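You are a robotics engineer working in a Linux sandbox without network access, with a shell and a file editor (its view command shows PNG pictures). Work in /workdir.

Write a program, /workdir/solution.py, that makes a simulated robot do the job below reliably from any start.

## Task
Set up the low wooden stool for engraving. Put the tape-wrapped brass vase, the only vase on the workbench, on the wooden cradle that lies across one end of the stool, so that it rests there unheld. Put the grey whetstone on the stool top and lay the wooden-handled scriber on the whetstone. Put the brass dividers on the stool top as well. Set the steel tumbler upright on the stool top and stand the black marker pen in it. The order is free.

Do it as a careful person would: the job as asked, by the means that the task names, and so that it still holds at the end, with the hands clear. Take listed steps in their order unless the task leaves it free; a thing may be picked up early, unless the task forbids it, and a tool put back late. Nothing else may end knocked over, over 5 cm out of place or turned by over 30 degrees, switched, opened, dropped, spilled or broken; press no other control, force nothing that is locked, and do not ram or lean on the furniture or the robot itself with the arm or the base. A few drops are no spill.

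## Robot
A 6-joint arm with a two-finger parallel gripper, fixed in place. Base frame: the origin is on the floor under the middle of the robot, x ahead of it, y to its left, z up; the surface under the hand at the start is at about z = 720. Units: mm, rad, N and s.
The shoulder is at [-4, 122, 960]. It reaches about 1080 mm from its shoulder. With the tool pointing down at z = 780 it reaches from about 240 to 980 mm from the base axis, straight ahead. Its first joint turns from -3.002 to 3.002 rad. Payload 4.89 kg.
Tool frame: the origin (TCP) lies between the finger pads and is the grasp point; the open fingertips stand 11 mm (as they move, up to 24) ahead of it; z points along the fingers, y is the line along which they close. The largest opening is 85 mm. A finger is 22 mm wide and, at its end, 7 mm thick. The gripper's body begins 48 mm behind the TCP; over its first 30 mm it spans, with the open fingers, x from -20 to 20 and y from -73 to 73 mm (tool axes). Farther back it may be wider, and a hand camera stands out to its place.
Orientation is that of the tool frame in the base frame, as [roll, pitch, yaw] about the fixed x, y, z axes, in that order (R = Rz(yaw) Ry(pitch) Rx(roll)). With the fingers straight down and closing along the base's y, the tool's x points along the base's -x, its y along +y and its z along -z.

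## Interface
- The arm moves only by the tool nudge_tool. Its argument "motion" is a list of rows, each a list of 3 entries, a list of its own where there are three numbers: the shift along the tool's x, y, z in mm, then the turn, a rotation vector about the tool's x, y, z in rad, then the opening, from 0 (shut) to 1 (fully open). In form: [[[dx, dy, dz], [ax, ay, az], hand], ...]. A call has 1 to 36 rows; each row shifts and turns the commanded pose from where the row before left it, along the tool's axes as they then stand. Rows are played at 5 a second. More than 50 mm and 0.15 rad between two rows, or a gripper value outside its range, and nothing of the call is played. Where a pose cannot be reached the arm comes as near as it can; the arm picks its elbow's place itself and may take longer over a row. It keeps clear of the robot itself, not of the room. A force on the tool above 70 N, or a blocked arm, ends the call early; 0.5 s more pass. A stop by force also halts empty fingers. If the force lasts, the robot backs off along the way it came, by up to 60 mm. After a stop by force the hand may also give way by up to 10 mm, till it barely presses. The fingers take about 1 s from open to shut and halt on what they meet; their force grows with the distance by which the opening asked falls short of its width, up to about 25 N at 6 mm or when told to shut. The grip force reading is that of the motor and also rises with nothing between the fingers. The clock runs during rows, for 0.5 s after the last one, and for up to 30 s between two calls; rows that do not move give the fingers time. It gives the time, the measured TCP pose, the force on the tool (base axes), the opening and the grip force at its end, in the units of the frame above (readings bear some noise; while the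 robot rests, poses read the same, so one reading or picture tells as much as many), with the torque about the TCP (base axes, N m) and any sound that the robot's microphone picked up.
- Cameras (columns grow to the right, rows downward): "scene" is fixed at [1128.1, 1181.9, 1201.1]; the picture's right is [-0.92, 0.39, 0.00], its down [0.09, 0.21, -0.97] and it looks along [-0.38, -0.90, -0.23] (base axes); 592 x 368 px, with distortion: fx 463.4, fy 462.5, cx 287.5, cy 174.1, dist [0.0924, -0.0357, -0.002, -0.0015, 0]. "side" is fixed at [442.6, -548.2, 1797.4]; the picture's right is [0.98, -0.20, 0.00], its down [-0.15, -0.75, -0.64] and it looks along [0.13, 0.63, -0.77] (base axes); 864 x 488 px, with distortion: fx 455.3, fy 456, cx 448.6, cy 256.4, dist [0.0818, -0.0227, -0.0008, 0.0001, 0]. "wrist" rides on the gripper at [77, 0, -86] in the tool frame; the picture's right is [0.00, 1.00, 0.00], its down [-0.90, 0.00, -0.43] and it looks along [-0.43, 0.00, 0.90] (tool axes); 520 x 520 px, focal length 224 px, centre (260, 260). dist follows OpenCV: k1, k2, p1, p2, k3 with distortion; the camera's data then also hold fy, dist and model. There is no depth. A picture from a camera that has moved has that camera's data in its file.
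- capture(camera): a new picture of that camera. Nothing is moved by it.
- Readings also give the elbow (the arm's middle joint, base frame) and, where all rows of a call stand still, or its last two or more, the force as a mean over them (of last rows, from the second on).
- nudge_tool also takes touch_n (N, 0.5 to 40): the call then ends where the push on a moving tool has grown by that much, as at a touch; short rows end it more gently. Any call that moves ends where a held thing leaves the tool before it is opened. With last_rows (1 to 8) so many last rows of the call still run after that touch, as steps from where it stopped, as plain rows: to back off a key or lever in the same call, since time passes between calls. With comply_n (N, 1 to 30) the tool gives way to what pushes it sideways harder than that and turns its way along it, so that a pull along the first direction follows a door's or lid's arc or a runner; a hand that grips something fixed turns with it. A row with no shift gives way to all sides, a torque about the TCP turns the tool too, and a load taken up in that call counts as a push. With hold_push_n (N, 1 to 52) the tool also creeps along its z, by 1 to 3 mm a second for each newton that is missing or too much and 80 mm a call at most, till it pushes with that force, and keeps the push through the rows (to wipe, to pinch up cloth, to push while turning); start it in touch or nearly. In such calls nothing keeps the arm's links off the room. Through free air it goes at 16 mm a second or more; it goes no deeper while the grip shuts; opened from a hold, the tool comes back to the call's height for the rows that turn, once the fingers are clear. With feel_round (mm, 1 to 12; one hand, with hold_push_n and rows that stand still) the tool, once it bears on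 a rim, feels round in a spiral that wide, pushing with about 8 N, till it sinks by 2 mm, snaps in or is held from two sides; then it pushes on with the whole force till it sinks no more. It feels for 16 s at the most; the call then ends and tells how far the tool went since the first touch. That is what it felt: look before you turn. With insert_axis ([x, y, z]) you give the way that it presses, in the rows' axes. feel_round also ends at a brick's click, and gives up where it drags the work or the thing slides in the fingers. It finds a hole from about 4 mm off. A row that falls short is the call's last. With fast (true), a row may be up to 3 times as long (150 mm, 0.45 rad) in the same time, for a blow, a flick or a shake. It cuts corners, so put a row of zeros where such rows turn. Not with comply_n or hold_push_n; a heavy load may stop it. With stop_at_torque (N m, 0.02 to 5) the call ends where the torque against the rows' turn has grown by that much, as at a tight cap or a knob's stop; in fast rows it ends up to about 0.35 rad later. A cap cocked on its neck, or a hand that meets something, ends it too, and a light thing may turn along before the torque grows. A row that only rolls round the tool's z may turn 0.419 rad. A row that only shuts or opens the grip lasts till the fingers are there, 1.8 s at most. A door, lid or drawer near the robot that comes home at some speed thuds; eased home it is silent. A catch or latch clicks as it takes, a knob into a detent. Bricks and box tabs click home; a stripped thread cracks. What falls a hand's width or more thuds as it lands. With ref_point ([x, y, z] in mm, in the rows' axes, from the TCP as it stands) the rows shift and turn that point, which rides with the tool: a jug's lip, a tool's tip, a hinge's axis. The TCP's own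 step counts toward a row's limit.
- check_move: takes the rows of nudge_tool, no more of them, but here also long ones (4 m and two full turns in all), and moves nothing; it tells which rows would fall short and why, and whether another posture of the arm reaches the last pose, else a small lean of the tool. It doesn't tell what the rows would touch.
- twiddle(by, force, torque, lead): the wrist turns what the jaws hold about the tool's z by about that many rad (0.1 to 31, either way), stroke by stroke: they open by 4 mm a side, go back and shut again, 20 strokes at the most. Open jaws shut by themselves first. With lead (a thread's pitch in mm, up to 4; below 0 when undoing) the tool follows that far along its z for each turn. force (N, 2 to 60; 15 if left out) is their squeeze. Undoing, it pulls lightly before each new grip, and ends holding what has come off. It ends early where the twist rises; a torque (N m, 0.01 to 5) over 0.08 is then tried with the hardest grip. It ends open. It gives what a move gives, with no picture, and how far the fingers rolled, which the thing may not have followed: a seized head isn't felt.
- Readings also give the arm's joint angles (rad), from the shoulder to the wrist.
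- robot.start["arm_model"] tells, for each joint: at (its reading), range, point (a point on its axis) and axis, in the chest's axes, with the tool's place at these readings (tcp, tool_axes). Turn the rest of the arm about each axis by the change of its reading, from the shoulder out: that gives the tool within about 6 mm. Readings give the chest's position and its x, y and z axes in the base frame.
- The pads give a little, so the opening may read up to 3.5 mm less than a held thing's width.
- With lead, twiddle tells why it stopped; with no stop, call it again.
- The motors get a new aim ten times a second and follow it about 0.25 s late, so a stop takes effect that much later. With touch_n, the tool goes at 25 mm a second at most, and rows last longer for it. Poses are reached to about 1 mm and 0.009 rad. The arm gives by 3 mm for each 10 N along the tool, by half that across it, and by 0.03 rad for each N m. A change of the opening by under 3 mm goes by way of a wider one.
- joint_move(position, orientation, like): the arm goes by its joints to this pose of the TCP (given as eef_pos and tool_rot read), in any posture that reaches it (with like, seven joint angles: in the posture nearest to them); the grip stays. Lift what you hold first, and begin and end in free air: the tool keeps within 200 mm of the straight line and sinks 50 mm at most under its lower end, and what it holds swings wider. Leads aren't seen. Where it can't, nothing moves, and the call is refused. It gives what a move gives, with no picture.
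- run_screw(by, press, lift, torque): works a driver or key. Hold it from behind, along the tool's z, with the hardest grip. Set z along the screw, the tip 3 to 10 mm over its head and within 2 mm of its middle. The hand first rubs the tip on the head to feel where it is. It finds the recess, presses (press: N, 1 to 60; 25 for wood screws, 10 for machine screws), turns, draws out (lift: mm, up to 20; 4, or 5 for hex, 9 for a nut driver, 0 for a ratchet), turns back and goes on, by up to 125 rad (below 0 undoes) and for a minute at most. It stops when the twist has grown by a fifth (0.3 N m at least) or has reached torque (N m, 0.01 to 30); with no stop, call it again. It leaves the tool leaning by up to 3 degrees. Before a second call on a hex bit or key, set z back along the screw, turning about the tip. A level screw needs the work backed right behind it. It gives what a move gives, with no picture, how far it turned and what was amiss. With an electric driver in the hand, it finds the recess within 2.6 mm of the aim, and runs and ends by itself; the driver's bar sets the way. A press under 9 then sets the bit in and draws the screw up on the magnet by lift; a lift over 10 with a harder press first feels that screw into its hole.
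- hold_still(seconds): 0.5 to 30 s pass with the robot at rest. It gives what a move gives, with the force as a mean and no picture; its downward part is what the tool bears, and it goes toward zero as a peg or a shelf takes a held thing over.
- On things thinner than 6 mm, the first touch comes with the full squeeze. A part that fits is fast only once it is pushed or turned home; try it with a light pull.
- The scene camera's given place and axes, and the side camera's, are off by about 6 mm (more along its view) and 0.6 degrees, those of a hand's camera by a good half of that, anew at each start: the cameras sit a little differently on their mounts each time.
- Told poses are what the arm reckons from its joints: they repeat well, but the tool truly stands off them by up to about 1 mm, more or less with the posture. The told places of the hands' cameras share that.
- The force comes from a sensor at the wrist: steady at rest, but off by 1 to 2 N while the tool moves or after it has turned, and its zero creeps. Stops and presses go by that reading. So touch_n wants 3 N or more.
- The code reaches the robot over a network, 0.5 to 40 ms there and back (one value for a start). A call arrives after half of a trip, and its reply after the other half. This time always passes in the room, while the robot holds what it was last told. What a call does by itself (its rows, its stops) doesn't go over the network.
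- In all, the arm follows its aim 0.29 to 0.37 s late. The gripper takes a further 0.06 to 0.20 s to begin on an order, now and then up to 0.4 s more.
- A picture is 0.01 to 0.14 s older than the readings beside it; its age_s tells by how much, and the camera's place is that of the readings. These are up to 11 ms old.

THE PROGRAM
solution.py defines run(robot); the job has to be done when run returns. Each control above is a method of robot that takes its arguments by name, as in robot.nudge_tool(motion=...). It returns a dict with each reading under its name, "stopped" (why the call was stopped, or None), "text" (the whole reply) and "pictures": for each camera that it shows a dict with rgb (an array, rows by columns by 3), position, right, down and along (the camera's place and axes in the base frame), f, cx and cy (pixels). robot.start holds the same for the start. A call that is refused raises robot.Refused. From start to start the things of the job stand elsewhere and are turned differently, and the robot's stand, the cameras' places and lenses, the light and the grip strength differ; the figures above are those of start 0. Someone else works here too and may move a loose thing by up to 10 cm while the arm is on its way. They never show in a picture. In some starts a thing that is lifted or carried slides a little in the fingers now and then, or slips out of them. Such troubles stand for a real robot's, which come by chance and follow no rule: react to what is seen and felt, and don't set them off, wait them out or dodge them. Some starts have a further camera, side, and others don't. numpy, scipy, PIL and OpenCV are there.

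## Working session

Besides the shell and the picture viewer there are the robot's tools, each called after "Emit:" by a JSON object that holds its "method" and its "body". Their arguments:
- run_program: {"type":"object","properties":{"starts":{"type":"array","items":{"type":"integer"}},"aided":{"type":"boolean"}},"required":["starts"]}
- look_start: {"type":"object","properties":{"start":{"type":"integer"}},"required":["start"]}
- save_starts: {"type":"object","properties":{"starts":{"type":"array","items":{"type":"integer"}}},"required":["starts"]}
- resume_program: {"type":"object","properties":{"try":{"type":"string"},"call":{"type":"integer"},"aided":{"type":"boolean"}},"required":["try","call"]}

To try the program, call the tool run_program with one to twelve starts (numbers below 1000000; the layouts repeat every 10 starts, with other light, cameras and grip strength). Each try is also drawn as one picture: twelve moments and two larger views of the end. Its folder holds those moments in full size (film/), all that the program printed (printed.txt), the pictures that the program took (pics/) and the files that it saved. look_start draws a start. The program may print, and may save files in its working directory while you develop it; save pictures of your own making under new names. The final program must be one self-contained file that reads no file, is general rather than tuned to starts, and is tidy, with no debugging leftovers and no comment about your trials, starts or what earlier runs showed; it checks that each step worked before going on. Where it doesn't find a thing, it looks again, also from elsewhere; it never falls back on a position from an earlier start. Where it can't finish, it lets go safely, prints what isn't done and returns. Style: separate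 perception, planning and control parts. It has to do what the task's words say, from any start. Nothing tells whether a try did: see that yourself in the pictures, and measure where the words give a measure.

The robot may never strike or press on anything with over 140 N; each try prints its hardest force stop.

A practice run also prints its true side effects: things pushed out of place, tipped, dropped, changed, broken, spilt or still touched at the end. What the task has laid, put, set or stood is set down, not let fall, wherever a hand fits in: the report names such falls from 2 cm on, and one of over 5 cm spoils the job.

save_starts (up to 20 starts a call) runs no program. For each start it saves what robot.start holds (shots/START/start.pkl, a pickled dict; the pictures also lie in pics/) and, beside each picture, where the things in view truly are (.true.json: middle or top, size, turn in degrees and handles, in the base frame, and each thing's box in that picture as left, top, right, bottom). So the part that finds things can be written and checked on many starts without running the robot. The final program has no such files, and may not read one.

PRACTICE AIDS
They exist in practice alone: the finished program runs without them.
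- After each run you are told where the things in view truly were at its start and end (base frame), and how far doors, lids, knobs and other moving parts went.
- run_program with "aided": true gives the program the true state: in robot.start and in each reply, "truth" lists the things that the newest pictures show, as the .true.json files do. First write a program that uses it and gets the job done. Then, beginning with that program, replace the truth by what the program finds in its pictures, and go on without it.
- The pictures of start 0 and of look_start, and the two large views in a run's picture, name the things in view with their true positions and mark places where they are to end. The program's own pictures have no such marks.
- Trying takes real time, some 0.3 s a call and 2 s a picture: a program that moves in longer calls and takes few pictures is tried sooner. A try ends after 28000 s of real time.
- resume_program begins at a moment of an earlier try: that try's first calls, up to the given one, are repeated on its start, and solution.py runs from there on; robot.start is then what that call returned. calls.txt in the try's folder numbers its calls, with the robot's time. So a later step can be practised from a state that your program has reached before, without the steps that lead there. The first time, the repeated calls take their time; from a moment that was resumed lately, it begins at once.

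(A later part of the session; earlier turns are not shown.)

```bash
cd /workdir && cat src/c_plan.py src/d_control.py
```

```text
# ======================================================================================
# Planning
# ======================================================================================

SHOULDER = np.array([60.0, 0.0, 960.0])
UPPER_ARM, FOREARM, WRIST_SIDE, WRIST_AHEAD, WRIST_TO_TCP = 425.0, 392.0, 134.0, 100.0, 242.0
JOINT_LOW = np.array([-2.8, -1.3, 0.3, -1.05, 0.2, -2.95])  # the swing's limits hold for its size
JOINT_HIGH = np.array([2.8, 1.8, 2.72, 4.6, 2.88, 2.95])
FLANGE = turn("x", -np.pi / 2) @ turn("z", np.pi)
FINGERS_DOWN = turn("y", np.pi)
FULL_OPENING = 85.0
OWN_MARGIN = 28.0  # the arm keeps this far from itself and its stand
STAND = [(Box((-130, 157), (-220, 128), (0, 797)), np.eye(4)),
         (Lathe([(797, 76), (900, 62), (1030, 62)]), shift(*SHOULDER[:2])),
         (Lathe([(797, 30), (2000, 30)]), shift(-95, -172))]


def arm_frames(joints):
    """Poses of shoulder, elbow, the two wrist joints and the tool, for joint angles (..., 6)."""
    pan, lift, bend, pitch, swing, roll = np.moveaxis(joints, -1, 0)
    shoulder = shift(*SHOULDER) @ turn("z", pan) @ turn("y", lift)
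    elbow = shoulder @ shift(z=UPPER_ARM) @ turn("y", bend)
    wrist = elbow @ shift(z=FOREARM) @ turn("y", -pitch)
    knuckle = wrist @ shift(WRIST_AHEAD, WRIST_SIDE) @ turn("x", -swing)
    return shoulder, elbow, wrist, knuckle, knuckle @ FLANGE @ turn("z", roll) @ shift(z=WRIST_TO_TCP)


def solve_joints(tools, flipped):
    """Joint angles for tool poses, elbow up, and whether each is in reach.

    The unflipped wrist suits a hand that points down; the flipped one holds a level hand low over the bench.
    """
    centre = tools[..., :3, 3] - WRIST_TO_TCP * tools[..., :3, 2] - SHOULDER
    span = np.maximum(np.hypot(centre[..., 0], centre[..., 1]), WRIST_SIDE)
    pan = wrap(np.arctan2(centre[..., 1], centre[..., 0]) - np.arcsin(WRIST_SIDE / span))
    local = turn("z", -pan) @ tools
    swing = np.arccos(np.clip(local[..., 1, 2], -1, 1))
    slope = np.arctan2(-local[..., 0, 2], -local[..., 2, 2]) + np.pi * flipped
    side = -1 if flipped else 1
    out = np.sqrt(span ** 2 - WRIST_SIDE ** 2) - WRIST_AHEAD * np.cos(slope)
    rise = centre[..., 2] + WRIST_AHEAD * np.sin(slope)
    bend = np.arccos(np.clip((out ** 2 + rise ** 2 - UPPER_ARM ** 2 - FOREARM ** 2) / (2 * UPPER_ARM * FOREARM), -1, 1))
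    lift = np.arctan2(out, rise) - np.arctan2(FOREARM * np.sin(bend), UPPER_ARM + FOREARM * np.cos(bend))
    pitch = wrap(lift + bend - slope - 1.8) + 1.8
    roll = heading(inverse(turn("y", slope) @ turn("x", -side * swing) @ FLANGE) @ local)
    joints = np.stack([pan, lift, bend, pitch, swing, roll], -1)
    reached = (span > WRIST_SIDE + 25) & ((joints > JOINT_LOW) & (joints < JOINT_HIGH)).all(-1)
    return joints * (1, 1, 1, 1, side, 1), reached


def balls(start, end, radius, count):
    """A link as a row of spheres (x, y, z, radius)."""
    return np.c_[np.linspace(start, end, count), np.full(count, radius)]


def fingertip_reach(opening):
    """How far the fingertips stand ahead of the TCP."""
    return np.sqrt(57.15 ** 2 - (opening / 2 - 6) ** 2) - 33.15


def finger_balls(opening):
    tip, side = fingertip_reach(opening), opening / 2
    parts = []
    for x, y in itertools.product((-1, 1), repeat=2):
        parts += [balls((7 * x, (side + 4) * y, tip - 4), (7 * x, (side + 7) * y, tip - 38), 4.5, 5),
                  balls((8 * x, (side + 23) * y, tip - 49), (8 * x, (57 + 0.1 * side) * y, tip - 96), 9, 4)]
    return np.vstack(parts)


def hand_outline(opening):
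    """Corners, in the tool frame, of the parts of the hand that its camera sees."""
    tip, side = fingertip_reach(opening), opening / 2
    palm = Box((-22, 22), (-75, 75), (-110, -60)).corners()
    finger = Box((-11, 11), (side, side + 9), (tip - 45, tip)).corners()
    links = np.r_[Box((-18, 18), (side + 1, side + 26), (tip - 60, tip - 40)).corners(), Box((-18, 18), (15, 75), (-90, -64)).corners()]
    return [palm] + [part * (1, mirror, 1) for part in (finger, links) for mirror in (1, -1)]


UPPER_ARM_BALLS = np.vstack([balls((0, 138, 0), (0, 138, UPPER_ARM), 56, 8), balls((0, 0, UPPER_ARM), (0, 70, UPPER_ARM), 60, 2)])
FOREARM_BALLS = balls((0, 7, 60), (0, 7, FOREARM), 44, 8)
WRIST_BALLS = np.vstack([balls((0, -20, 0), (0, 100, 0), 44, 4), balls((-20, WRIST_SIDE, 0), (70, WRIST_SIDE, 0), 44, 3)])
HAND_BALLS = np.vstack([balls((0, 0, -262), (0, 0, -135), 43, 5), balls((0, -22, -68), (0, 22, -68), 20, 3),
                        balls((0, -24, -95), (0, 24, -95), 22, 3), balls((26, 0, -114), (-26, 0, -114), 14, 2),
                        balls((55, 0, -116), (66, 0, -110), 8, 2), balls((83, -7, -101), (83, 7, -101), 18, 2),
                        *(balls((-47, y, -114), (-47, y, -95), 11, 2) for y in (-8, 8))])


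def carried(frames, spheres):
    """Spheres placed by a stack of frames: (poses, spheres, 4)."""
    centres = apply(frames, spheres[:, :3])
    return np.concatenate([centres, np.broadcast_to(spheres[:, 3:], centres.shape[:-1] + (1,))], -1)


def gap_to(solids, spheres, floor=-np.inf):
    """Least distance, for each pose, from its spheres to the solids and to a level floor."""
    gap = (spheres[..., 2] - spheres[..., 3]).min(-1) - floor
    for shape, pose in solids:
        gap = np.minimum(gap, (shape.distance(apply(inverse(pose), spheres[..., :3])) - spheres[..., 3]).min(-1))
    return gap


def gap_between(first, second):
    apart = np.linalg.norm(first[:, :, None, :3] - second[:, None, :, :3], axis=-1)
    return (apart - first[:, :, None, 3] - second[:, None, :, 3]).min((1, 2))


@dataclass
class Hold:
    """A thing in the hand: its pose in the tool frame, and whether it has to stay upright."""
    name: str
    pose: np.ndarray
    upright: bool = False


def hold_of(name, pose, tool):
    return Hold(name, inverse(tool) @ pose, upright=name in ("vase", "tumbler") and pose[2, 2] > 0.9)


@dataclass
class Space:
    """The room that the robot has, with a given wrist posture, opening and load."""
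    world: World
    flipped: bool
    opening: float
    hold: Hold = None
    touching: tuple = None  # what fingers and load may meet; if given, they may meet the bench too

    def __post_init__(self):
        self.fingers = finger_balls(self.opening)
        if self.hold:
            hull = apply(self.hold.pose, SHAPES[self.hold.name].hull())
            self.fingers = np.vstack([self.fingers, np.c_[hull, np.zeros(len(hull))]])

    def solids(self, without=()):
        without = (*without, self.hold and self.hold.name)
        return [(SHAPES[n], p) for n, p in self.world.poses.items() if n not in without] + self.world.clutter

    def room(self, tools):
        """Clearance at each tool pose; far below zero where the pose is out of reach."""
        joints, reached = solve_joints(tools, self.flipped)
        room = np.full(len(tools), -1000.0)
        if reached.any():
            room[reached] = self.room_at(joints[reached])
        return room

    def room_at(self, joints):
        shoulder, elbow, wrist, _, tool = arm_frames(joints)
        upper, fore = carried(shoulder, UPPER_ARM_BALLS), carried(elbow, FOREARM_BALLS)
        wrist, hand, fingers = carried(wrist, WRIST_BALLS), carried(tool, HAND_BALLS), carried(tool, self.fingers)
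        outer = np.concatenate([wrist, hand, fingers], 1)
        own = np.min([gap_to(STAND, outer), gap_to(STAND[2:], upper), gap_between(outer, upper[:, :8]),
                      gap_between(outer[:, len(WRIST_BALLS) + 3:], fore) + 12], 0)
        body = gap_to(self.solids(), np.concatenate([upper, fore, wrist, hand], 1), self.world.bench)
        if self.touching is None:
            tips = gap_to(self.solids(), fingers, self.world.bench)
        else:
            tips = gap_to(self.solids(self.touching), fingers) + 4
        return np.min([4 * (own - OWN_MARGIN), body, tips], 0)


def straight(start, end, count=None):
    """Tool poses on the straight way from one pose to another."""
    rotations = Rotation.from_matrix([start[:3, :3], end[:3, :3]])
    count = count or 2 + int(max(distance(start, end) / 12, (rotations[0].inv() * rotations[1]).magnitude() / 0.04))
    poses = np.tile(np.eye(4), (count, 1, 1))
    poses[:, :3, :3] = Slerp([0, 1], rotations)(np.linspace(0, 1, count)).as_matrix()
    poses[:, :3, 3] = np.linspace(start[:3, 3], end[:3, 3], count)
    return poses


def sweep(space, start, end):
    """Tool poses from start to end: all joints move evenly, or, with an upright load, the hand only yaws."""
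    first, last = solve_joints(np.array([start, end]), space.flipped)[0]
    count = 3 + int(np.abs(last - first) @ (40, 35, 25, 20, 12, 12))
    poses = arm_frames(np.linspace(first, last, count))[-1]
    if space.hold and space.hold.upright:
        wrists = apply(poses, -WRIST_TO_TCP * UP[None])[:, 0]
        by_joints = np.unwrap(heading(poses @ inverse(start)))[-1]
        yaw = by_joints + wrap(heading(end @ inverse(start)) - by_joints)
        poses = turn("z", np.linspace(0, yaw, count)) @ straight(start, turn("z", -yaw) @ end, count)
        poses[:, :3, 3] = wrists + WRIST_TO_TCP * poses[:, :3, 2]
    return poses


def passable(space, poses, margin):
    """Whether a leg keeps the margin (or, near its ends, the room that they have) and no joint jumps."""
    joints, reached = solve_joints(poses, space.flipped)
    if not reached.all() or np.abs(np.diff(joints, axis=0)).max() > 0.35:
        return False
    first, last = space.room_at(joints[[0, -1]])
    way = np.r_[0, np.cumsum(np.linalg.norm(np.diff(poses[:, :3, 3], axis=0), axis=1))]
    needed = np.minimum(margin, np.minimum(first + 0.1 * way, last + 0.1 * (way[-1] - way)) - 3)
    return all((space.room_at(joints[::stride]) >= needed[::stride]).all() for stride in (9, 1))


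def route(space, start, goal, detours=100, margin=25.0):
    """Legs (stacks of tool poses) of a short clear way from start to goal, or None."""
    def raised(pose):
        options = [(0, pose)]
        for height in (40, 90, 150, 210, 270, 330, 400, 480):
            higher = shift(z=height) @ pose
            if not passable(space, straight(pose, higher), margin):
                break
            if space.room(higher[None])[0] >= margin:
                options.append((height, higher))
        return options

    def legs(tops, middle):
        return [leg for leg in (straight(start, tops[0]), *middle, straight(tops[1], goal))
                if not np.allclose(leg[0], leg[-1], atol=1e-3)]

    for direct in (sweep(space, start, goal), straight(start, goal))[:1 + (distance(start, goal) < 150)]:
        if passable(space, direct, margin):
            return [direct]
    pairs = sorted(itertools.product(raised(start), raised(goal)),
                   key=lambda pair: pair[0][0] + pair[1][0] + 3 * max(pair[0][1][2, 3], pair[1][1][2, 3]))
    for (_, first), (_, last) in pairs[1:]:
        middle = sweep(space, first, last)
        if passable(space, middle, margin):
            return legs((first, last), [middle])
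    chance = np.random.default_rng(0)
    for attempt in range(detours):
        (_, first), (_, last) = pairs[chance.integers(len(pairs))]
        between = sweep(space, first, last)
        via = between[int(len(between) * chance.uniform(0.2, 0.8))].copy()
        via[:3, :3] = turn("z", chance.normal(0, 0.5))[:3, :3] @ via[:3, :3]
        via[:3, 3] += chance.normal((0, 0, 60), 50 + attempt)
        if space.room(via[None])[0] >= margin:
            middle = [sweep(space, first, via), sweep(space, via, last)]
            if all(passable(space, leg, margin) for leg in middle):
                return legs((first, last), middle)
    return None


@dataclass
class Crossing:
    """A move by the joints that swings the level hand through the wrist's straight position, into its other posture."""
    joints: np.ndarray


def crossings(flipped):
    """Joint angles (place, step, 6) along such swings, at places all round."""
    pan, lift, bend = np.array(list(itertools.product(np.arange(-1.2, 1.3, 0.2), (-0.1, 0.15, 0.4), (1.0, 1.3, 1.6, 1.9)))).T
    swings = np.linspace(0.4, -0.4, 7) * (-1 if flipped else 1)
    columns = pan[:, None], lift[:, None], bend[:, None], (lift + bend - np.pi / 2)[:, None], swings, 0.0
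    return np.stack(np.broadcast_arrays(*columns), -1)


def journey(space, start, goal, flipped, detours=100):
    """A clear way from start, in the space's wrist posture, to goal in the given one; or None."""
    if flipped == space.flipped:
        return route(space, start, goal, detours)
    beyond = replace(space, flipped=flipped)
    swings = crossings(space.flipped)
    ends = arm_frames(swings[:, [0, -1]])[-1]
    cost = travel(solve_joints(start, space.flipped)[0], swings[:, 0]) + travel(swings[:, -1], solve_joints(goal, flipped)[0])
    cost += 0.02 * ends[:, 0, 2, 3]
    clear = (k for k in np.argsort(cost) if space.room_at(swings[k]).min() > 45)
    for k in itertools.islice(clear, 6):
        before = route(space, start, ends[k, 0], detours // 3)
        after = None if before is None else route(beyond, ends[k, 1], goal, detours // 3)
        if after is not None:
            return [*before, Crossing(swings[k, -1]), *after]
    return None


def travel(joints, others):
    """A cost for the way that the joints have to go."""
    return np.abs(joints - others) @ (6, 4, 4, 3, 3, 3)


def first_journey(space, start, ends):
    """The first of these (tool pose, flipped) ends that can be got to, by its index, and the way there."""
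    for detours, count in ((0, 10), (100, 4)):
        for index, end in enumerate(ends[:count]):
            way = journey(space, start, *end, detours)
            if way is not None:
                return index, way
    raise NoWay("no clear way for the arm")


# ======================================================================================
# Control
# ======================================================================================

class Arm:
    """Plays planned ways on the robot and keeps its latest readings."""
    MAX_ROWS = 36

    def __init__(self, robot):
        self.robot, self.state = robot, robot.start
        self.order = min(FULL_OPENING, self.state["width"])
        self.aim = self.tool  # the commanded pose, from which rows count; a push can hold the tool off it
        self.hold = None

    @property
    def tool(self):
        pose = shift(*self.state["eef_pos"])
        pose[:3, :3] = Rotation.from_euler("xyz", self.state["tool_rot"]).as_matrix()
        return pose

    @property
    def width(self):
        return self.state["width"]

    @property
    def joints(self):
        return np.delete(self.state["joint angles"], 2)

    @property
    def flipped(self):
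        return bool(self.joints[4] < 0)

    def space(self, world):
        return Space(world, self.flipped, self.width if self.hold else self.order, self.hold)

    def picture(self):
        """A picture of the hand camera, and the corners of whatever rides in its sight."""
        parts = hand_outline(self.width) + ([apply(self.hold.pose, SHAPES[self.hold.name].hull())] if self.hold else [])
        return self.robot.capture(camera="wrist")["pictures"]["wrist"], [apply(self.tool, part) for part in parts]

    def play(self, poses, **options):
        """One call through these poses; returns why it was stopped, if it was."""
        steps = inverse(np.array([self.aim, *poses[:-1]])) @ np.array(poses)
        turns = Rotation.from_matrix(steps[:, :3, :3]).as_rotvec()
        rows = [[step[:3, 3].tolist(), by.tolist(), self.order / FULL_OPENING] for step, by in zip(steps, turns)]
        try:
            self.state = self.robot.nudge_tool(motion=rows, **options)
        except self.robot.Refused as refusal:
            raise Setback(f"a move was refused: {refusal}") from refusal
        if not np.allclose(steps, np.eye(4)):
            self.aim = self.tool
        self.check_hold()
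        return self.state["stopped"]

    def check_hold(self):
        if self.hold and (self.width < 1.5 or "left the tool" in (self.state["stopped"] or "")):
            self.hold = None
            raise Slip("it slipped out of the fingers")

    def paced(self, leg, pace):
        """The leg as calls of rows that speed up and slow down gently; pace is 1 for the top speed."""
        rotations = Rotation.from_matrix(leg[:, :3, :3])
        effort = np.max([np.linalg.norm(np.diff(leg[:, :3, 3], axis=0), axis=1) / 46,
                         (rotations[:-1].inv() * rotations[1:]).magnitude() / 0.135,
                         np.abs(wrap(np.diff(solve_joints(leg, self.flipped)[0], axis=0))).max(1) / 0.18], 0)
        way = np.r_[0, np.cumsum(effort / pace + 1e-6)]
        bounds = np.linspace(0, way[-1], 2 + int(way[-1] / (self.MAX_ROWS - 4)))
        for begin, end in zip(bounds, bounds[1:]):
            count = int(np.ceil(end - begin)) + 2
            speed = np.minimum(1, np.minimum(np.arange(1, count + 1), np.arange(count, 0, -1)) / 3)
            marks = np.minimum(begin + (end - begin) * np.cumsum(speed) / speed.sum(), way[-1])
            poses = np.tile(np.eye(4), (count, 1, 1))
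            poses[:, :3, :3] = Slerp(way, rotations)(marks).as_matrix()
            poses[:, :3, 3] = np.transpose([np.interp(marks, way, leg[:, k, 3]) for k in range(3)])
            yield list(poses)

    def go(self, world, ends):
        """Go to the first of these (tool pose, flipped) ends to which there is a clear way; returns its index."""
        index, way = first_journey(self.space(world), self.aim, ends)
        for by_joints, legs in itertools.groupby(way, key=lambda leg: isinstance(leg, Crossing)):
            if by_joints:
                self.cross(next(legs))
            else:
                self.glide(legs, 0.6 if self.hold else 1.0)
        return index

    def cross(self, crossing):
        goal = arm_frames(crossing.joints)[-1]
        try:
            self.state = self.robot.joint_move(position=goal[:3, 3].tolist(), orientation=roll_pitch_yaw(goal),
                                               like=np.insert(crossing.joints, 2, 0).tolist())
        except self.robot.Refused as refusal:
            raise Setback(f"a move was refused: {refusal}") from refusal
        self.aim = self.tool
        self.check_hold()
        if self.state["stopped"] or np.abs(self.joints - crossing.joints).max() > 0.15:
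            raise Setback("the wrist did not reach its other posture")

    def glide(self, legs, pace):
        calls = [[]]
        for poses in itertools.chain.from_iterable(self.paced(leg, pace) for leg in legs):
            if len(calls[-1]) + len(poses) > self.MAX_ROWS:
                calls.append([])
            calls[-1] += poses
        for poses in filter(None, calls):
            stopped = self.play(poses)
            if stopped:
                raise Setback(f"a move was stopped: {stopped}")
            if distance(self.tool, poses[-1]) > 8:
                raise Setback("a move fell short")

    def slide(self, goal, pace=0.5):
        self.glide([straight(self.aim, goal)], pace)

    def feel(self, goal, force, step, expected=0.0):
        """Creep straight towards the goal; True if something stops the tool.

        A touch counts at once within the expected distance from the goal; farther off it has to come twice.
        """
        for _ in range(4):
            before = self.tool
            count = int(np.clip(np.ceil(distance(self.aim, goal) / step), 1, self.MAX_ROWS))
            if not self.play(straight(self.aim, goal, count + 1)[1:], touch_n=force):
                return False
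            if distance(self.tool, goal) < expected or distance(self.tool, before) < 3:
                break
        return True

    def grip(self, opening):
        self.order = float(opening)
        self.play([self.aim] * 3)
        return self.width

    def let_go(self, opening):
        self.hold = None
        self.grip(opening)
```

```bash
cd /workdir && cat src/b_view.py src/b_look.py
```

```text
# ======================================================================================
# Perception
# ======================================================================================

def camera_pose(picture):
    """The camera's pose as told: x to the right, y down, z along its view."""
    left, _, right = np.linalg.svd(np.transpose([picture[axis] for axis in ("right", "down", "along")]))
    pose = shift(*picture["position"])
    pose[:3, :3] = left @ right
    return pose


def colour_tones(rgb):
    """Lightness, warmth (red over blue) and greenness, all as logarithms."""
    red, green, blue = np.moveaxis(np.log(rgb.astype(np.float32) + 10), -1, 0)
    return np.stack([(red + green + blue) / 3, red - blue, green - (red + blue) / 2], -1)


class Calibration:
    """How the hand camera truly sits on its mount, and the tones in which it shows white; both learned from its pictures."""
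    SPREAD = np.array([4, 4, 4, 0.006, 0.006, 0.006])  # of the mount's error
    ENOUGH = 30

    def __init__(self):
        self.mount, self.white = np.eye(4), np.zeros(3)
        self.cameras, self.features, self.bright, self.pairs, self.rays = [], [], [], [], []
        self.solved = 0

    def add(self, picture):
        """Take in a picture: its bright tones, and the features that it shares with the earlier ones."""
        if len(self.cameras) >= self.ENOUGH:
            return
        rgb = picture["rgb"][:int(0.55 * len(picture["rgb"]))]
        tones = colour_tones(rgb[::4, ::4]).reshape(-1, 3)
        self.bright.append(tones[(tones[:, 0] >= np.percentile(tones[:, 0], 60)) & (rgb[::4, ::4].max(-1).ravel() < 245)])
        spots, codes = cv2.SIFT_create(1200, contrastThreshold=0.02).detectAndCompute(cv2.cvtColor(rgb, cv2.COLOR_RGB2GRAY), None)
        if len(spots) < 2:
            return
        pixels = np.array([spot.pt for spot in spots]) + 0.25 - (picture["cx"], picture["cy"])
        rays = unit(np.c_[pixels, np.full(len(pixels), picture["f"])])
        for number, (earlier_rays, earlier_codes) in enumerate(self.features):
            for best, second in cv2.BFMatcher().knnMatch(codes, earlier_codes, k=2):
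                if best.distance < 0.7 * second.distance:
                    self.pairs.append((len(self.features), number))
                    self.rays.append((rays[best.queryIdx], earlier_rays[best.trainIdx]))
        self.cameras.append(camera_pose(picture))
        self.features.append((rays, codes))

    def solve(self):
        """Find the mount under which the rays to shared features meet."""
        if self.solved == len(self.bright):
            return
        self.solved, self.white = len(self.bright), np.median(np.concatenate(self.bright), 0)
        if len(self.pairs) < 50:
            return
        told, pairs, rays = np.array(self.cameras), np.array(self.pairs).T, np.swapaxes(self.rays, 0, 1)

        def misses(error):
            cameras = (told @ twist(error * self.SPREAD))[pairs]
            first, second = np.einsum("knij,knj->kni", cameras[..., :3, :3], rays)
            base = cameras[1, :, :3, 3] - cameras[0, :, :3, 3]
            lever = np.hypot(*np.linalg.norm(np.cross(base, [first, second]), axis=-1))
            return 250 * (base * np.cross(first, second)).sum(-1) / (lever + 5)

        error, likely = np.zeros(6), np.abs(misses(np.zeros(6))) < 10
        for scale in (3.0, 1.0, 0.5):
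            error = least_squares(lambda x: np.r_[misses(x)[likely], 0.5 * x], error, loss="cauchy", f_scale=scale, ftol=1e-5).x
        self.mount = twist(error * self.SPREAD)


def edge_field(tones):
    """Edges as a vector at twice their normal's angle, of length near 1 on any clear edge."""
    smooth = cv2.GaussianBlur(tones * np.float32((1, 1.2, 2)), (0, 0), 0.8)
    dx, dy = (cv2.Sobel(smooth, cv2.CV_32F, *order, scale=1 / 8) for order in ((1, 0), (0, 1)))
    doubled = np.stack([(dx * dx - dy * dy).sum(-1), 2 * (dx * dy).sum(-1)], -1)
    strength = np.sqrt(np.linalg.norm(doubled, axis=-1))
    return doubled / ((strength + 1e-6) * (cv2.dilate(strength, np.ones((3, 3))) + 0.03))[..., None]


class View:
    """A picture of the hand camera, made ready for matching. `in_sight` lists point sets that ride with the hand."""

    def __init__(self, picture, calibration, in_sight):
        self.told, self.calibration = camera_pose(picture), calibration
        self.focus, self.centre = picture["f"], np.array([picture["cx"], picture["cy"]]) - 0.5
        self.tones = colour_tones(picture["rgb"])
        self.size = self.tones.shape[:2]
        self.hand = np.zeros(self.size, np.float32)
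        for points in in_sight:
            self.paint(self.hand, points, 1)
        self.hand = cv2.dilate(self.hand, np.ones((9, 9)))
        self.tones -= np.float32((np.percentile(self.tones[..., 0][self.hand == 0], 85), *calibration.white[1:]))
        edges = edge_field(self.tones)
        self.edges = {False: edges, True: 1.8 * cv2.GaussianBlur(edges, (0, 0), 1.8)}
        self.likenesses = {}

    @property
    def pose(self):
        return self.told @ self.calibration.mount

    def pixels(self, local):
        """Where points in the camera's frame appear."""
        return (local[..., :2] * (self.focus / np.maximum(local[..., 2:], 1)) + self.centre).astype(np.float32)

    def paint(self, layer, points, value):
        local = apply(inverse(self.pose), points)
        if (local[:, 2] > 15).sum() > 2:
            cv2.fillConvexPoly(layer, cv2.convexHull(self.pixels(local[local[:, 2] > 15]).round().astype(np.int32)), value)

    def horizon(self, solids):
        """For each pixel, how far the camera can see before the hand or one of the solids is in the way."""
        layer = np.full(self.size, 1e4, np.float32)
        hulls = [apply(pose, shape.hull()) for shape, pose in solids]
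        for reach, k in sorted(((np.linalg.norm(hull.mean(0) - self.pose[:3, 3]), k) for k, hull in enumerate(hulls)), reverse=True):
            self.paint(layer, hulls[k], reach)
        return layer * (1 - self.hand)

    def likeness(self, material):
        """How well each pixel's colour suits the material, from 0 to 1."""
        if material not in self.likenesses:
            low, high = np.float32(MATERIALS[material]).T
            excess = np.maximum(0, np.maximum(low - self.tones, self.tones - high)) / np.float32(TONE_SLACK)
            self.likenesses[material] = np.exp(-0.5 * (excess ** 2).sum(-1))
        return self.likenesses[material]


def sample(layer, pixels):
    """The layer's values at pixels (n, 2); zero outside the picture."""
    padded = np.zeros((len(pixels) // 512 + 1, 512, 2), np.float32)
    padded.reshape(-1, 2)[:len(pixels)] = pixels
    return cv2.remap(layer, padded, None, cv2.INTER_LINEAR).reshape(-1, *layer.shape[2:])[:len(pixels)]


# Ranges of lightness, warmth and greenness, counted from the picture's white; and how far a colour may stray from them.
MATERIALS = {
    "brass": ((-1.5, 0.3), (0.33, 1.4), (0.075, 0.3)),
    "gilt": ((-0.8, 0.4), (0.1, 0.6), (0.045, 0.16)),
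    "black": ((-3.5, -0.9), (-0.15, 0.04), (-0.03, 0.02)),
    "hollow": ((-3.5, -1.2), (-0.02, 0.6), (-0.03, 0.12)),
    "steel": ((-1.5, -0.45), (-0.12, 0.1), (-0.015, 0.02)),
    "bright": ((-0.25, 1.5), (-0.1, 0.15), (-0.03, 0.04)),
    "stone": ((-0.75, -0.35), (0.05, 0.13), (0.015, 0.04)),
    "handle": ((-1.1, -0.35), (0.45, 0.85), (-0.05, 0.02)),
    "pale wood": ((-0.8, -0.15), (0.24, 0.4), (0.0, 0.06)),
    "dark wood": ((-0.9, -0.45), (0.35, 0.52), (-0.03, 0.01)),
}
TONE_SLACK = (0.12, 0.04, 0.015)


def eyes_of(cameras):
    """Where the cameras are in a thing's frame, from the poses that carry that frame into theirs."""
    return -np.einsum("nji,nj->ni", cameras[:, :3, :3], cameras[:, :3, 3])


class Patch:
    """A flat part of a thing, seen from where its z points; or a rod along x, which shows any eye this profile.

    `depth` is how far inside and outside the outline its colour is compared.
    """

    def __init__(self, corners, material, depth, pose=np.eye(4), rod=False):
        self.material, self.depth, self.pose, self.rod = material, depth, np.float32(pose), rod
        closed = np.c_[[*corners, corners[0]], np.zeros(len(corners) + 1)]
        way = np.r_[0, np.cumsum(np.linalg.norm(np.diff(closed, axis=0), axis=1))]
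        marks = np.arange(0.5, way[-1], max(4.0, way[-1] / 90))
        self.points = np.float32([np.interp(marks, way, column) for column in closed.T]).T
        self.tangents = np.float32(np.diff(closed, axis=0))[np.searchsorted(way, marks) - 1]
        self.length = len(marks)

    def outline(self, cameras, stride):
        """Pose numbers, and the points and outward normals of the outline in the camera's frame."""
        frames = cameras @ self.pose
        if self.rod:
            eyes = eyes_of(frames)
            frames = frames @ np.float32(turn("x", np.arctan2(-eyes[:, 1], eyes[:, 2])))
        facing = np.flatnonzero(unit(eyes_of(frames))[:, 2] > 0.15)
        points = apply(frames[facing], self.points[::stride])
        normals = np.cross(points, self.tangents[::stride] @ frames[facing, :3, :3].swapaxes(1, 2))
        return np.repeat(facing, points.shape[1]), points.reshape(-1, 3), normals.reshape(-1, 3)


class Contour:
    """Where the side of a round thing, or a rim, turns away from the eye."""

    def __init__(self, lathe, spacing, material, depth):
        self.lathe, self.material, self.depth = lathe, material, depth
        side, bevel = np.arange(4, lathe.height[-1], spacing), np.radians(np.arange(15, 90, 15))
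        heights = np.r_[side, 0 * bevel, 0 * bevel + lathe.height[-1]]
        rise = np.r_[np.arctan2(lathe.radius(side - 4) - lathe.radius(side + 4), 8), -bevel, bevel][:, None, None]
        rings = lathe.rings(heights, 25)
        self.points = np.float32(rings).reshape(-1, 3)
        self.normals = np.float32(np.cos(rise) * unit(rings * (1, 1, 0)) + np.sin(rise) * UP).reshape(-1, 3)
        self.length = 2 * len(heights)

    def outline(self, cameras, stride):
        points, normals, eyes = self.points[::stride], self.normals[::stride], eyes_of(cameras)
        slant = np.abs(eyes @ normals.T - (points * normals).sum(-1))
        numbers, chosen = np.nonzero(slant < 0.125 * np.linalg.norm(eyes - points.mean(0), axis=1)[:, None])
        if len(self.lathe.height) > 2:
            onward = points[chosen] + np.float32([30, 60, 95, 135, 175])[:, None, None] * unit(eyes[numbers] - points[chosen])
            radius = np.interp(onward[..., 2], self.lathe.height, self.lathe.radii, left=0, right=0)
            visible = (np.hypot(onward[..., 0], onward[..., 1]) > radius - 3).all(0)
            numbers, chosen = numbers[visible], chosen[visible]
        turned = np.einsum("nij,knj->kni", cameras[numbers, :3, :3], np.array([points[chosen], normals[chosen]]))
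        return numbers, turned[0] + cameras[numbers, :3, 3], turned[1]


def strip(*stations):
    """Corners of a shape that is symmetric about x, from (x, half width) pairs."""
    return [(x, -half) for x, half in stations] + [(x, half) for x, half in stations[::-1]]


def disc(radius, x=0.0):
    return [(x + radius * np.cos(angle), radius * np.sin(angle)) for angle in np.arange(36) * np.pi / 18]


@dataclass
class Look:
    """How a thing looks in one way of resting."""
    rest: np.ndarray  # its pose over the spot
    parts: list       # the most telling one first
    weights: tuple    # what each part counts for
    rings: tuple      # a height, and radii round the spot that lie on the first part and mostly off it
    step: float       # of the search over a surface
    turns: tuple      # the headings that the search tries


def headings(count, period=2 * np.pi):
    return np.arange(count) * period / count


def stone_look(roll, width, height):
    face = Patch(strip((-49, width / 2), (49, width / 2)), "stone", 7, turn("x", -roll) @ shift(z=height / 2))
    return Look(shift(z=height / 2) @ turn("x", roll), [face], (1,), (height, width / 3, 62), 7, headings(16, np.pi))


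STOOL_TOP = Patch(strip((-225, 116.5), (225, 116.5)), "pale wood", 22)
RAILS = [Patch(strip((x - 14, 132), (x + 14, 132)), "dark wood", 9) for x in (-45, 45)]
VASE_PARTS = [Contour(VASE, 7, "brass", 8), Patch(disc(14), "hollow", 5, shift(z=273))]
TUMBLER_SIDE = Contour(TUMBLER, 6, "steel", 7)
TUMBLER_MOUTH = Patch(disc(41), "hollow", 7, shift(z=122))
TUMBLER_FOOT = Patch(disc(31), "steel", 7, turn("y", np.pi))
SCRIBER_PARTS = [Patch(strip((-62, 6.3), (-30, 6.3), (5, 4.8)), "handle", 4, rod=True),
                 Patch(strip((15, 2), (50, 2)), "steel", 2, rod=True), Patch(strip((51, 2), (64, 1)), "bright", 2, rod=True)]
DIVIDERS_PARTS = [Patch(strip((-48, 9.5), (71, 4.5)), "brass", 3, shift(z=2)),
                  Patch(strip((-87, 10), (-48, 9.5)), "steel", 4, shift(z=2)), Patch(disc(12, -99), "steel", 4, shift(z=3))]
PEN_PARTS = [Patch(strip((-53, 6.3), (6, 6.8)), "black", 4, rod=True), Patch(strip((6, 7), (17, 7)), "gilt", 4, rod=True),
             Patch(strip((17, 7.3), (54, 7)), "black", 4, rod=True)]
LOOKS = {
    "stool": [Look(shift(z=STOOL_HEIGHT), [STOOL_TOP], (1,), (STOOL_HEIGHT, 60, 280), 20, headings(30, np.pi))],
    "cradle": [Look(shift(z=RAIL_HEIGHT), RAILS, (1, 1), (RAIL_HEIGHT, 48, 160), 8, headings(30, np.pi))],
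    "vase": [Look(np.eye(4), VASE_PARTS, (4, 1), (190, 35, 100), 8, headings(1)),
             Look(shift(-170, 0, 55) @ turn("y", np.pi / 2 - 0.024), VASE_PARTS, (4, 1), (59, 30, 100), 12, headings(30))],
    "tumbler": [Look(np.eye(4), [TUMBLER_MOUTH, TUMBLER_SIDE], (1, 1), (122, 30, 55), 6, headings(1)),
                Look(shift(-61, 0, 31.4) @ turn("y", np.pi / 2 - 0.079), [TUMBLER_SIDE, TUMBLER_MOUTH], (6, 1), (36, 24, 90), 9, headings(24)),
                Look(shift(z=122) @ turn("y", np.pi), [TUMBLER_SIDE, TUMBLER_FOOT], (2, 1), (70, 24, 75), 6, headings(1))],
    "whetstone": [stone_look(0, 52, 25), stone_look(np.pi / 2, 25, 52)],
    "scriber": [Look(shift(25, 0, 6), SCRIBER_PARTS, (2, 1, 1), (6, 3, 25), 4, headings(48))],
    "dividers": [Look(shift(z=4), DIVIDERS_PARTS, (2, 1, 1), (6, 5, 25), 4, headings(60))],
    "pen": [Look(shift(8, 0, PEN_RADIUS), PEN_PARTS, (3, 2, 2), (PEN_RADIUS, 3, 25), 4, headings(36))],
}
```

```bash
cd /workdir && cat src/b_find.py dev/log.py dev/build.sh dev/ed.py
```

```text
CONVINCING = {"stool": 0.35, "cradle": 0.33, "vase": 0.27, "tumbler": 0.3, "whetstone": 0.42, "scriber": 0.42,
              "dividers": 0.28, "pen": 0.36}  # scores from which a sighting is believed


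@dataclass
class Sighting:
    score: float = 0.0
    pose: np.ndarray = None


class Finder:
    """Looks for one thing in some views, by how well its outline meets edges and encloses its colours."""

    def __init__(self, world, name, views):
        self.world, self.name, self.views = world, name, views
        self.horizons = {}

    def horizon(self, view, level):
        """How far the view sees towards things that rest at that level."""
        raised = level > self.world.bench + STOOL_HEIGHT / 2
        if (id(view), raised) not in self.horizons:
            names = {"vase", "tumbler", *(() if raised else ("stool", "cradle"))} - {self.name}
            self.horizons[id(view), raised] = view.horizon([(SHAPES[n], p) for n, p in self.world.poses.items() if n in names])
        return self.horizons[id(view), raised]

    def in_sight(self, view, points, level):
        """Pixels of camera-frame points, and what each is worth: nothing if hidden, and less from afar."""
        pixels, reach = view.pixels(points), np.linalg.norm(points, axis=-1)
        return pixels, ((sample(self.horizon(view, level), pixels) > reach) & (points[:, 2] > 25)) * np.minimum(1, (300 / reach) ** 2)

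    def promise(self, look, spots):
        """How much of the thing's main colour shows close round each spot, and not farther out."""
        height, *radii = look.rings
        rings = np.array([(*corner, height) for radius in radii for corner in disc(radius)[::7][:5]])
        points = np.float32(spots[:, None] + rings).reshape(-1, 3)
        total, seen = np.zeros((2, len(points)))
        for view in self.views:
            pixels, worth = self.in_sight(view, apply(np.float32(inverse(view.pose)), points), spots[0, 2])
            total += worth * sample(view.likeness(look.parts[0].material), pixels)
            seen += worth
        inner, outer = (total.reshape(-1, 2, 5).sum(-1) / (seen.reshape(-1, 2, 5).sum(-1) + 0.5)).T
        return inner * (1 - 0.8 * outer)

    def match(self, look, stands, rough=False):
        """Scores, up to about 1, of the thing at these stands: (x, y, z, heading). A part counts as far as a view shows it."""
        poses, stride = stand_poses(look, stands), 3 if rough else 1
        total, seen, shown = np.zeros((3, len(look.parts), len(stands)))
        for view in self.views:
            cameras = np.float32(inverse(view.pose) @ poses)
            ahead = np.flatnonzero(np.abs(cameras[:, :2, 3]).max(1) < 1.2 * cameras[:, 2, 3] + look.rings[0] + 100)
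            for k, part in enumerate(look.parts):
                numbers, points, normals = part.outline(cameras[ahead], stride)
                pixels, worth = self.in_sight(view, points, stands[0, 2])
                across = unit(normals[:, :2])
                edges = sample(view.edges[rough], pixels)
                edge = edges[:, 0] * (across[:, 0] ** 2 - across[:, 1] ** 2) + edges[:, 1] * 2 * across[:, 0] * across[:, 1]
                outward, likeness = across * (part.depth * view.focus / np.maximum(points[:, 2:], 25)), view.likeness(part.material)
                colour = sample(likeness, pixels - outward) - sample(likeness, pixels + outward)
                merit, weight, visible, count = (np.bincount(ahead[numbers], values, len(stands))
                                                 for values in (worth * (edge + colour) / 2, worth, worth > 0, None))
                total[k] += merit
                seen[k] += weight
                shown[k] = np.maximum(shown[k], visible / (0.9 * count + 0.1))
        doubt = np.array([0.1 * part.length / stride for part in look.parts])
        return np.average(np.minimum(1, shown) * total / (seen + doubt[:, None]), 0, look.weights)

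    def climb(self, look, stands, scales, rough):
        """The stands moved uphill in steps of these sizes, with their scores."""
        lever = np.abs(look.parts[0].points).max() + 15
        moves = np.array([(x, y, 0, by / lever) for x, y, by in itertools.product((0, -1, 1), repeat=3) if len(look.turns) > 1 or not by])
        for scale in scales:
            options = stands[:, None] + scale * moves
            scores = self.match(look, options.reshape(-1, 4), rough).reshape(options.shape[:2])
            stands = options[np.arange(len(options)), scores.argmax(1)]
        return stands, scores.max(1)

    def scan(self, look, spots):
        """The best sighting of one look on spots of one level."""
        promise = self.promise(look, spots) if len(spots) else np.zeros(0)
        spots = spots[[k for k in np.argsort(-promise)[:min(1500, 50000 // len(look.turns))] if promise[k] > 0.1]]
        if not len(spots):
            return Sighting()
        stands = np.c_[np.repeat(spots, len(look.turns), 0), np.tile(look.turns, len(spots))]
        stands = distinct(stands, self.match(look, stands, rough=True), 20, 2.5 * look.step)
        stands, scores = self.climb(look, stands, look.step * np.array([0.5, 0.5, 0.25]), rough=True)
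        stands, scores = self.climb(look, distinct(stands, scores, 8, 4), (2, 1.5, 1), rough=False)
        if len(look.turns) > 1:
            stands = variants(look, stands[scores.argmax()])
            stands, scores = self.climb(look, distinct(stands, self.match(look, stands), 4, 4), (2, 1.5, 1), rough=False)
        lifts = stands[scores.argmax()] + np.outer((0, 2.5, 5), (0, 0, 1, 0))
        stands, scores = self.climb(look, lifts, (1.5, 1, 1, 0.6, 0.4), rough=False)
        return Sighting(scores.max(), stand_poses(look, stands[scores.argmax()]))

    def spots(self, look, centre, radius):
        """A grid of places round the centre, each on the surface that is there."""
        line = look.step * np.arange(-(radius // look.step), radius // look.step + 1)
        spots = np.array([(x, y, 0.0) for x in line for y in line if np.hypot(x, y) <= radius]) + (*centre[:2], 0)
        spots[:, 2] = ground(self.world, self.name, spots)
        return spots

    def find(self, centre, radius, ruled_out=()):
        """The best sighting within that radius of a place, however the thing rests and on whatever surface."""
        sightings = [Sighting()]
        for look in LOOKS[self.name]:
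            spots = self.spots(look, centre, radius)
            for place in ruled_out:
                spots = spots[np.hypot(*(spots - place)[:, :2].T) > 70]
            sightings += [self.scan(look, spots[spots[:, 2] == level]) for level in np.unique(spots[:, 2])]
        return max(sightings, key=lambda sighting: sighting.score)

    def track(self):
        """The thing's pose if it shows where it is believed to be, or clearly shows shifted along its surface; else None."""
        believed = self.world.poses[self.name]
        look = max(LOOKS[self.name], key=lambda look: look.rest[2, :3] @ believed[2, :3])
        spot = (believed @ inverse(look.rest))[:3, 3]
        level = ground(self.world, self.name, spot[None])[0]
        near, far = (self.scan(look, spots[spots[:, 2] == level]) for spots in (self.spots(look, spot, r) for r in (12, 140)))
        if far.score > max(CONVINCING[self.name], near.score + 0.08):
            return far.pose
        return near.pose if near.score > 0.85 * CONVINCING[self.name] else None


def aligned(name, pose, direction):
    """Of the poses in which a thing looks the same, the one whose x is nearest to that direction."""
    if name in ("stool", "cradle", "whetstone") and pose[:3, 0] @ direction < 0:
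        return shift(*pose[:3, 3]) @ turn("z", np.pi) @ shift(*-pose[:3, 3]) @ pose
    return pose


def stand_poses(look, stands):
    poses = turn("z", stands[..., 3])
    poses[..., :3, 3] = stands[..., :3]
    return poses @ look.rest


def variants(look, stand):
    """The stand slid along the thing's length, either way round: such poses look much alike."""
    slides = np.array([turn("z", flip) @ shift(by) for flip in (0, np.pi) for by in range(-40, 41, 2)])
    frames = stand_poses(look, stand) @ inverse(look.rest) @ slides
    return np.c_[frames[:, :3, 3], heading(frames)]


def distinct(stands, scores, count, apart):
    """The best stands that differ from all better ones by their place or their heading."""
    stands, chosen = stands[np.argsort(-scores)[:200 * count]], []
    while len(stands) and len(chosen) < count:
        chosen.append(stands[0])
        stands = stands[(np.hypot(*(stands - stands[0])[:, :2].T) > apart) | (np.abs(wrap(stands[:, 3] - stands[0, 3])) > 0.6)]
    return np.array(chosen)


def ground(world, name, spots):
    """The height of the surface on which that thing would rest at each spot."""
    levels = np.full(len(spots), world.bench)
    for support in {"stool": (), "cradle": ("stool",), "scriber": ("stool", "cradle", "whetstone")}.get(name, ("stool", "cradle")):
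        if support in world.poses:
            pose, shape = world.poses[support], SHAPES[support]
            local = apply(inverse(pose), spots * (1, 1, 0) + pose[2, 3] * UP)
            covered = (np.abs(local) <= np.maximum(shape.high, 1)).all(1)
            levels[covered] = np.maximum(levels[covered], apply(pose, shape.corners())[:, 2].max())
    return levels


def other_brassware(world, views, cell=12.0):
    """Boxes, as (shape, pose), round whatever else stands on the bench and looks like brass from all sides."""
    line, heights = np.arange(-1200, 1200, cell), world.bench + np.arange(24, 200, cell)
    grid = np.float32(np.stack(np.meshgrid(line, line, heights, indexing="ij"), -1))
    points, solids = grid.reshape(-1, 3), [(SHAPES[name], pose) for name, pose in world.poses.items()]
    left, votes = np.arange(len(points)), np.zeros(len(points))
    for view in views:
        local = apply(np.float32(inverse(view.pose)), points[left])
        pixels = view.pixels(local)
        seen = (sample(view.horizon(solids), pixels) > np.linalg.norm(local, axis=-1)) & (local[:, 2] > 25)
        brass = cv2.morphologyEx(np.float32(view.likeness("brass") > 0.6), cv2.MORPH_CLOSE, np.ones((13, 13)))
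        votes[left] += seen
        left = left[~seen | (sample(brass, pixels) > 0)]
    left = left[votes[left] >= 3]
    for shape, pose in solids:
        left = left[shape.distance(apply(inverse(pose), points[left])) > 25]
    filled = np.isin(np.arange(len(points)), left).reshape(grid.shape[:3])
    count, labels = cv2.connectedComponents(np.uint8(filled.any(-1)))
    boxes = []
    for lump in (grid[filled & (labels == label)[..., None]] for label in range(1, count)):
        if len(lump) >= 40:
            centre, size, angle = cv2.minAreaRect(lump[:, :2].copy())
            x, y = np.array(size) / 2 + cell
            boxes.append((Box((-x, x), (-y, y), (world.bench, lump[:, 2].max() + cell)), shift(*centre) @ turn("z", np.radians(angle))))
    return boxes




# ---------------- development log (not part of the final program) ----------------
import builtins, pickle, time, traceback
np.set_printoptions(precision=1,suppress=True,linewidth=220)
OUT=open('out.txt','w');LOG=[];TRUTH={};T0=time.time();CTX=[''];LAST=[None]
def note(*a): builtins.print(*a,file=OUT,flush=True)
def print(*a): builtins.print(*a);note('>>>',*a)
KEYS={'vase':'brass vase','tumbler':'tumbler','stool':'stool top','cradle':'vase cradle','whetstone':'whetstone','scriber':'scriber','dividers':'brass dividers','pen':'marker pen'}
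def take_truth(things):
    for t in things or ():
        for n,k in KEYS.items():
            if k in t['name']:
                c=np.array(t.get('centre',t.get('top')),float);y=np.radians(t.get('yaw',0))
                if n=='stool': c=(shift(*c)@turn('z',y-np.pi/2)@shift(66))[:3,3]
                if n=='cradle': c=(shift(*c)@turn('z',y-np.pi/2)@shift(-21,-2,19))[:3,3]
                if n in TRUTH and np.linalg.norm(TRUTH[n][0]-c)>6 and n not in CTX[0]: note('      !! truth moved',n,TRUTH[n][0],c,'tilt',t.get('tilt'))
                TRUTH[n]=(c,t.get('yaw'),t.get('tilt'))
def vs(n,P):
    if P is None: return 'None'
    m=middle(n,P);s=f'{m} up {P[2,2]:.1f}'
    if n in TRUTH:
        d=m-TRUTH[n][0];s+=f' err {d} tilt {TRUTH[n][2]}'+(' BAD' if np.linalg.norm(d)>9 and n!='pen' or np.linalg.norm(d)>18 else '')
    return s
def wrapm(cls,name,after):
    f=getattr(cls,name)
    def g(self,*a,**k):
        t=time.time()
        try: r=f(self,*a,**k)
        except Setback as e:
            if name in('go','play'): note(f'    {name} raised',e,self.tool[:3,3],'w',self.width)
            raise
        after(self,r,time.time()-t,*a,**k);return r
    setattr(cls,name,g)
def _pic(self,r,t):
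    LOG.append(dict(r[0],cam='wrist',tag=f'{len(LOG)}',tool=self.tool,truth=LAST[0],width=self.width,in_sight=r[1]))
    if self.hold and self.hold.name in TRUTH: note('    in hand off',middle(self.hold.name,self.tool@self.hold.pose)-TRUTH[self.hold.name][0],'tilt',TRUTH[self.hold.name][2],'w',self.width)
wrapm(Arm,'picture',_pic)
SC=[]
wrapm(Finder,'scan',lambda s,r,t,*a:SC.append(r.score))
wrapm(Finder,'find',lambda s,r,t,c,rad,*a:note(f'    find {s.name} pic{len(LOG)-1} n{len(s.views)} r{rad:.0f} score {r.score:.2f}',vs(s.name,r.pose),f'{t:.0f}s'))
wrapm(Finder,'track',lambda s,r,t:note(f'    track {s.name} pic{len(LOG)-1} n{len(s.views)} near {SC[-2]:.2f} far {SC[-1]:.2f}',vs(s.name,r)))
wrapm(Arm,'feel',lambda s,r,t,g,*a,**k:note('    feel',r,'off',s.tool[:3,3]-g[:3,3],'F',s.state['wrist_force'],'w',s.width))
wrapm(Arm,'grip',lambda s,r,t,o:note('    grip',o,'->',r,'at',s.tool[:3,3]))
wrapm(Arm,'go',lambda s,r,t,w,e:note('    go',r,s.tool[:3,3],'z',s.tool[:3,2],'flip' if s.flipped else '',f"t{s.state['t']:.0f} {t:.0f}s") if s.hold or t>8 or r else None)
wrapm(Arm,'play',lambda s,r,t,p,**k:note('    STOP',r,s.tool[:3,3]) if r and 'touch_n' not in k else None)
wrapm(Job,'approach',lambda s,r,t,n:note('    grasp cost',r.cost,'open',r.opening,'z',s.arm.tool[:3,2],'q',s.arm.joints,f'{t:.0f}s'))
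_attempt=Job.attempt
def attempt(self,name):
    CTX[0]='';note(f"== {name} try {self.tries[name]+1} t{self.arm.state['t']:.0f} real {time.time()-T0:.0f}");_attempt(self,name)
Job.attempt=attempt
_take=Job.take
def take(self,name,g): CTX[0]=name;return _take(self,name,g)
Job.take=take
_init=Job.__init__
def init(self,robot): _init(self,robot);JOB.append(self)
JOB=[];Job.__init__=init
_run=run
def run(robot):
    take_truth(robot.start.get('truth'))
    class Spy:
        def __getattr__(s,k): return getattr(real,k)
        def capture(s,**k):
            r=real.capture(**k);LAST[0]=r.get('truth');take_truth(LAST[0]);return r
    real=robot;robot=Spy()
    try: _run(robot)
    except Exception: print(traceback.format_exc()[-900:])
    c=JOB[0].lookout.calibration;note('end real',round(time.time()-T0),'t',JOB[0].arm.state['t'],{n:middle(n,p) for n,p in JOB[0].world.poses.items()})
    for d in LOG: d['rgb']=cv2.imencode('.png',d['rgb'])[1]
    pickle.dump((LOG,c.mount,c.white,JOB[0].world.poses),open('log2.pkl','wb'))
cd /workdir; cat src/a_model.py src/b_view.py src/b_look.py src/b_find.py src/c_plan.py src/c_task.py src/d_control.py src/e_job.py > final.py
cp final.py solution.py; [ "$1" = log ] && cat dev/log.py >> solution.py; python -c "import ast;ast.parse(open('/workdir/solution.py').read())"; wc -l solution.py
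def edit(path,*pairs):
    s=open(path).read()
    for a,b in pairs:
        assert s.count(a)==1,(path,a,s.count(a))
        s=s.replace(a,b)
    open(path,'w').write(s)
def between(path,start,end,new):
    s=open(path).read();a=s.index(start);b=s.index(end,a) if end else len(s)
    open(path,'w').write(s[:a]+new+s[b:])
```

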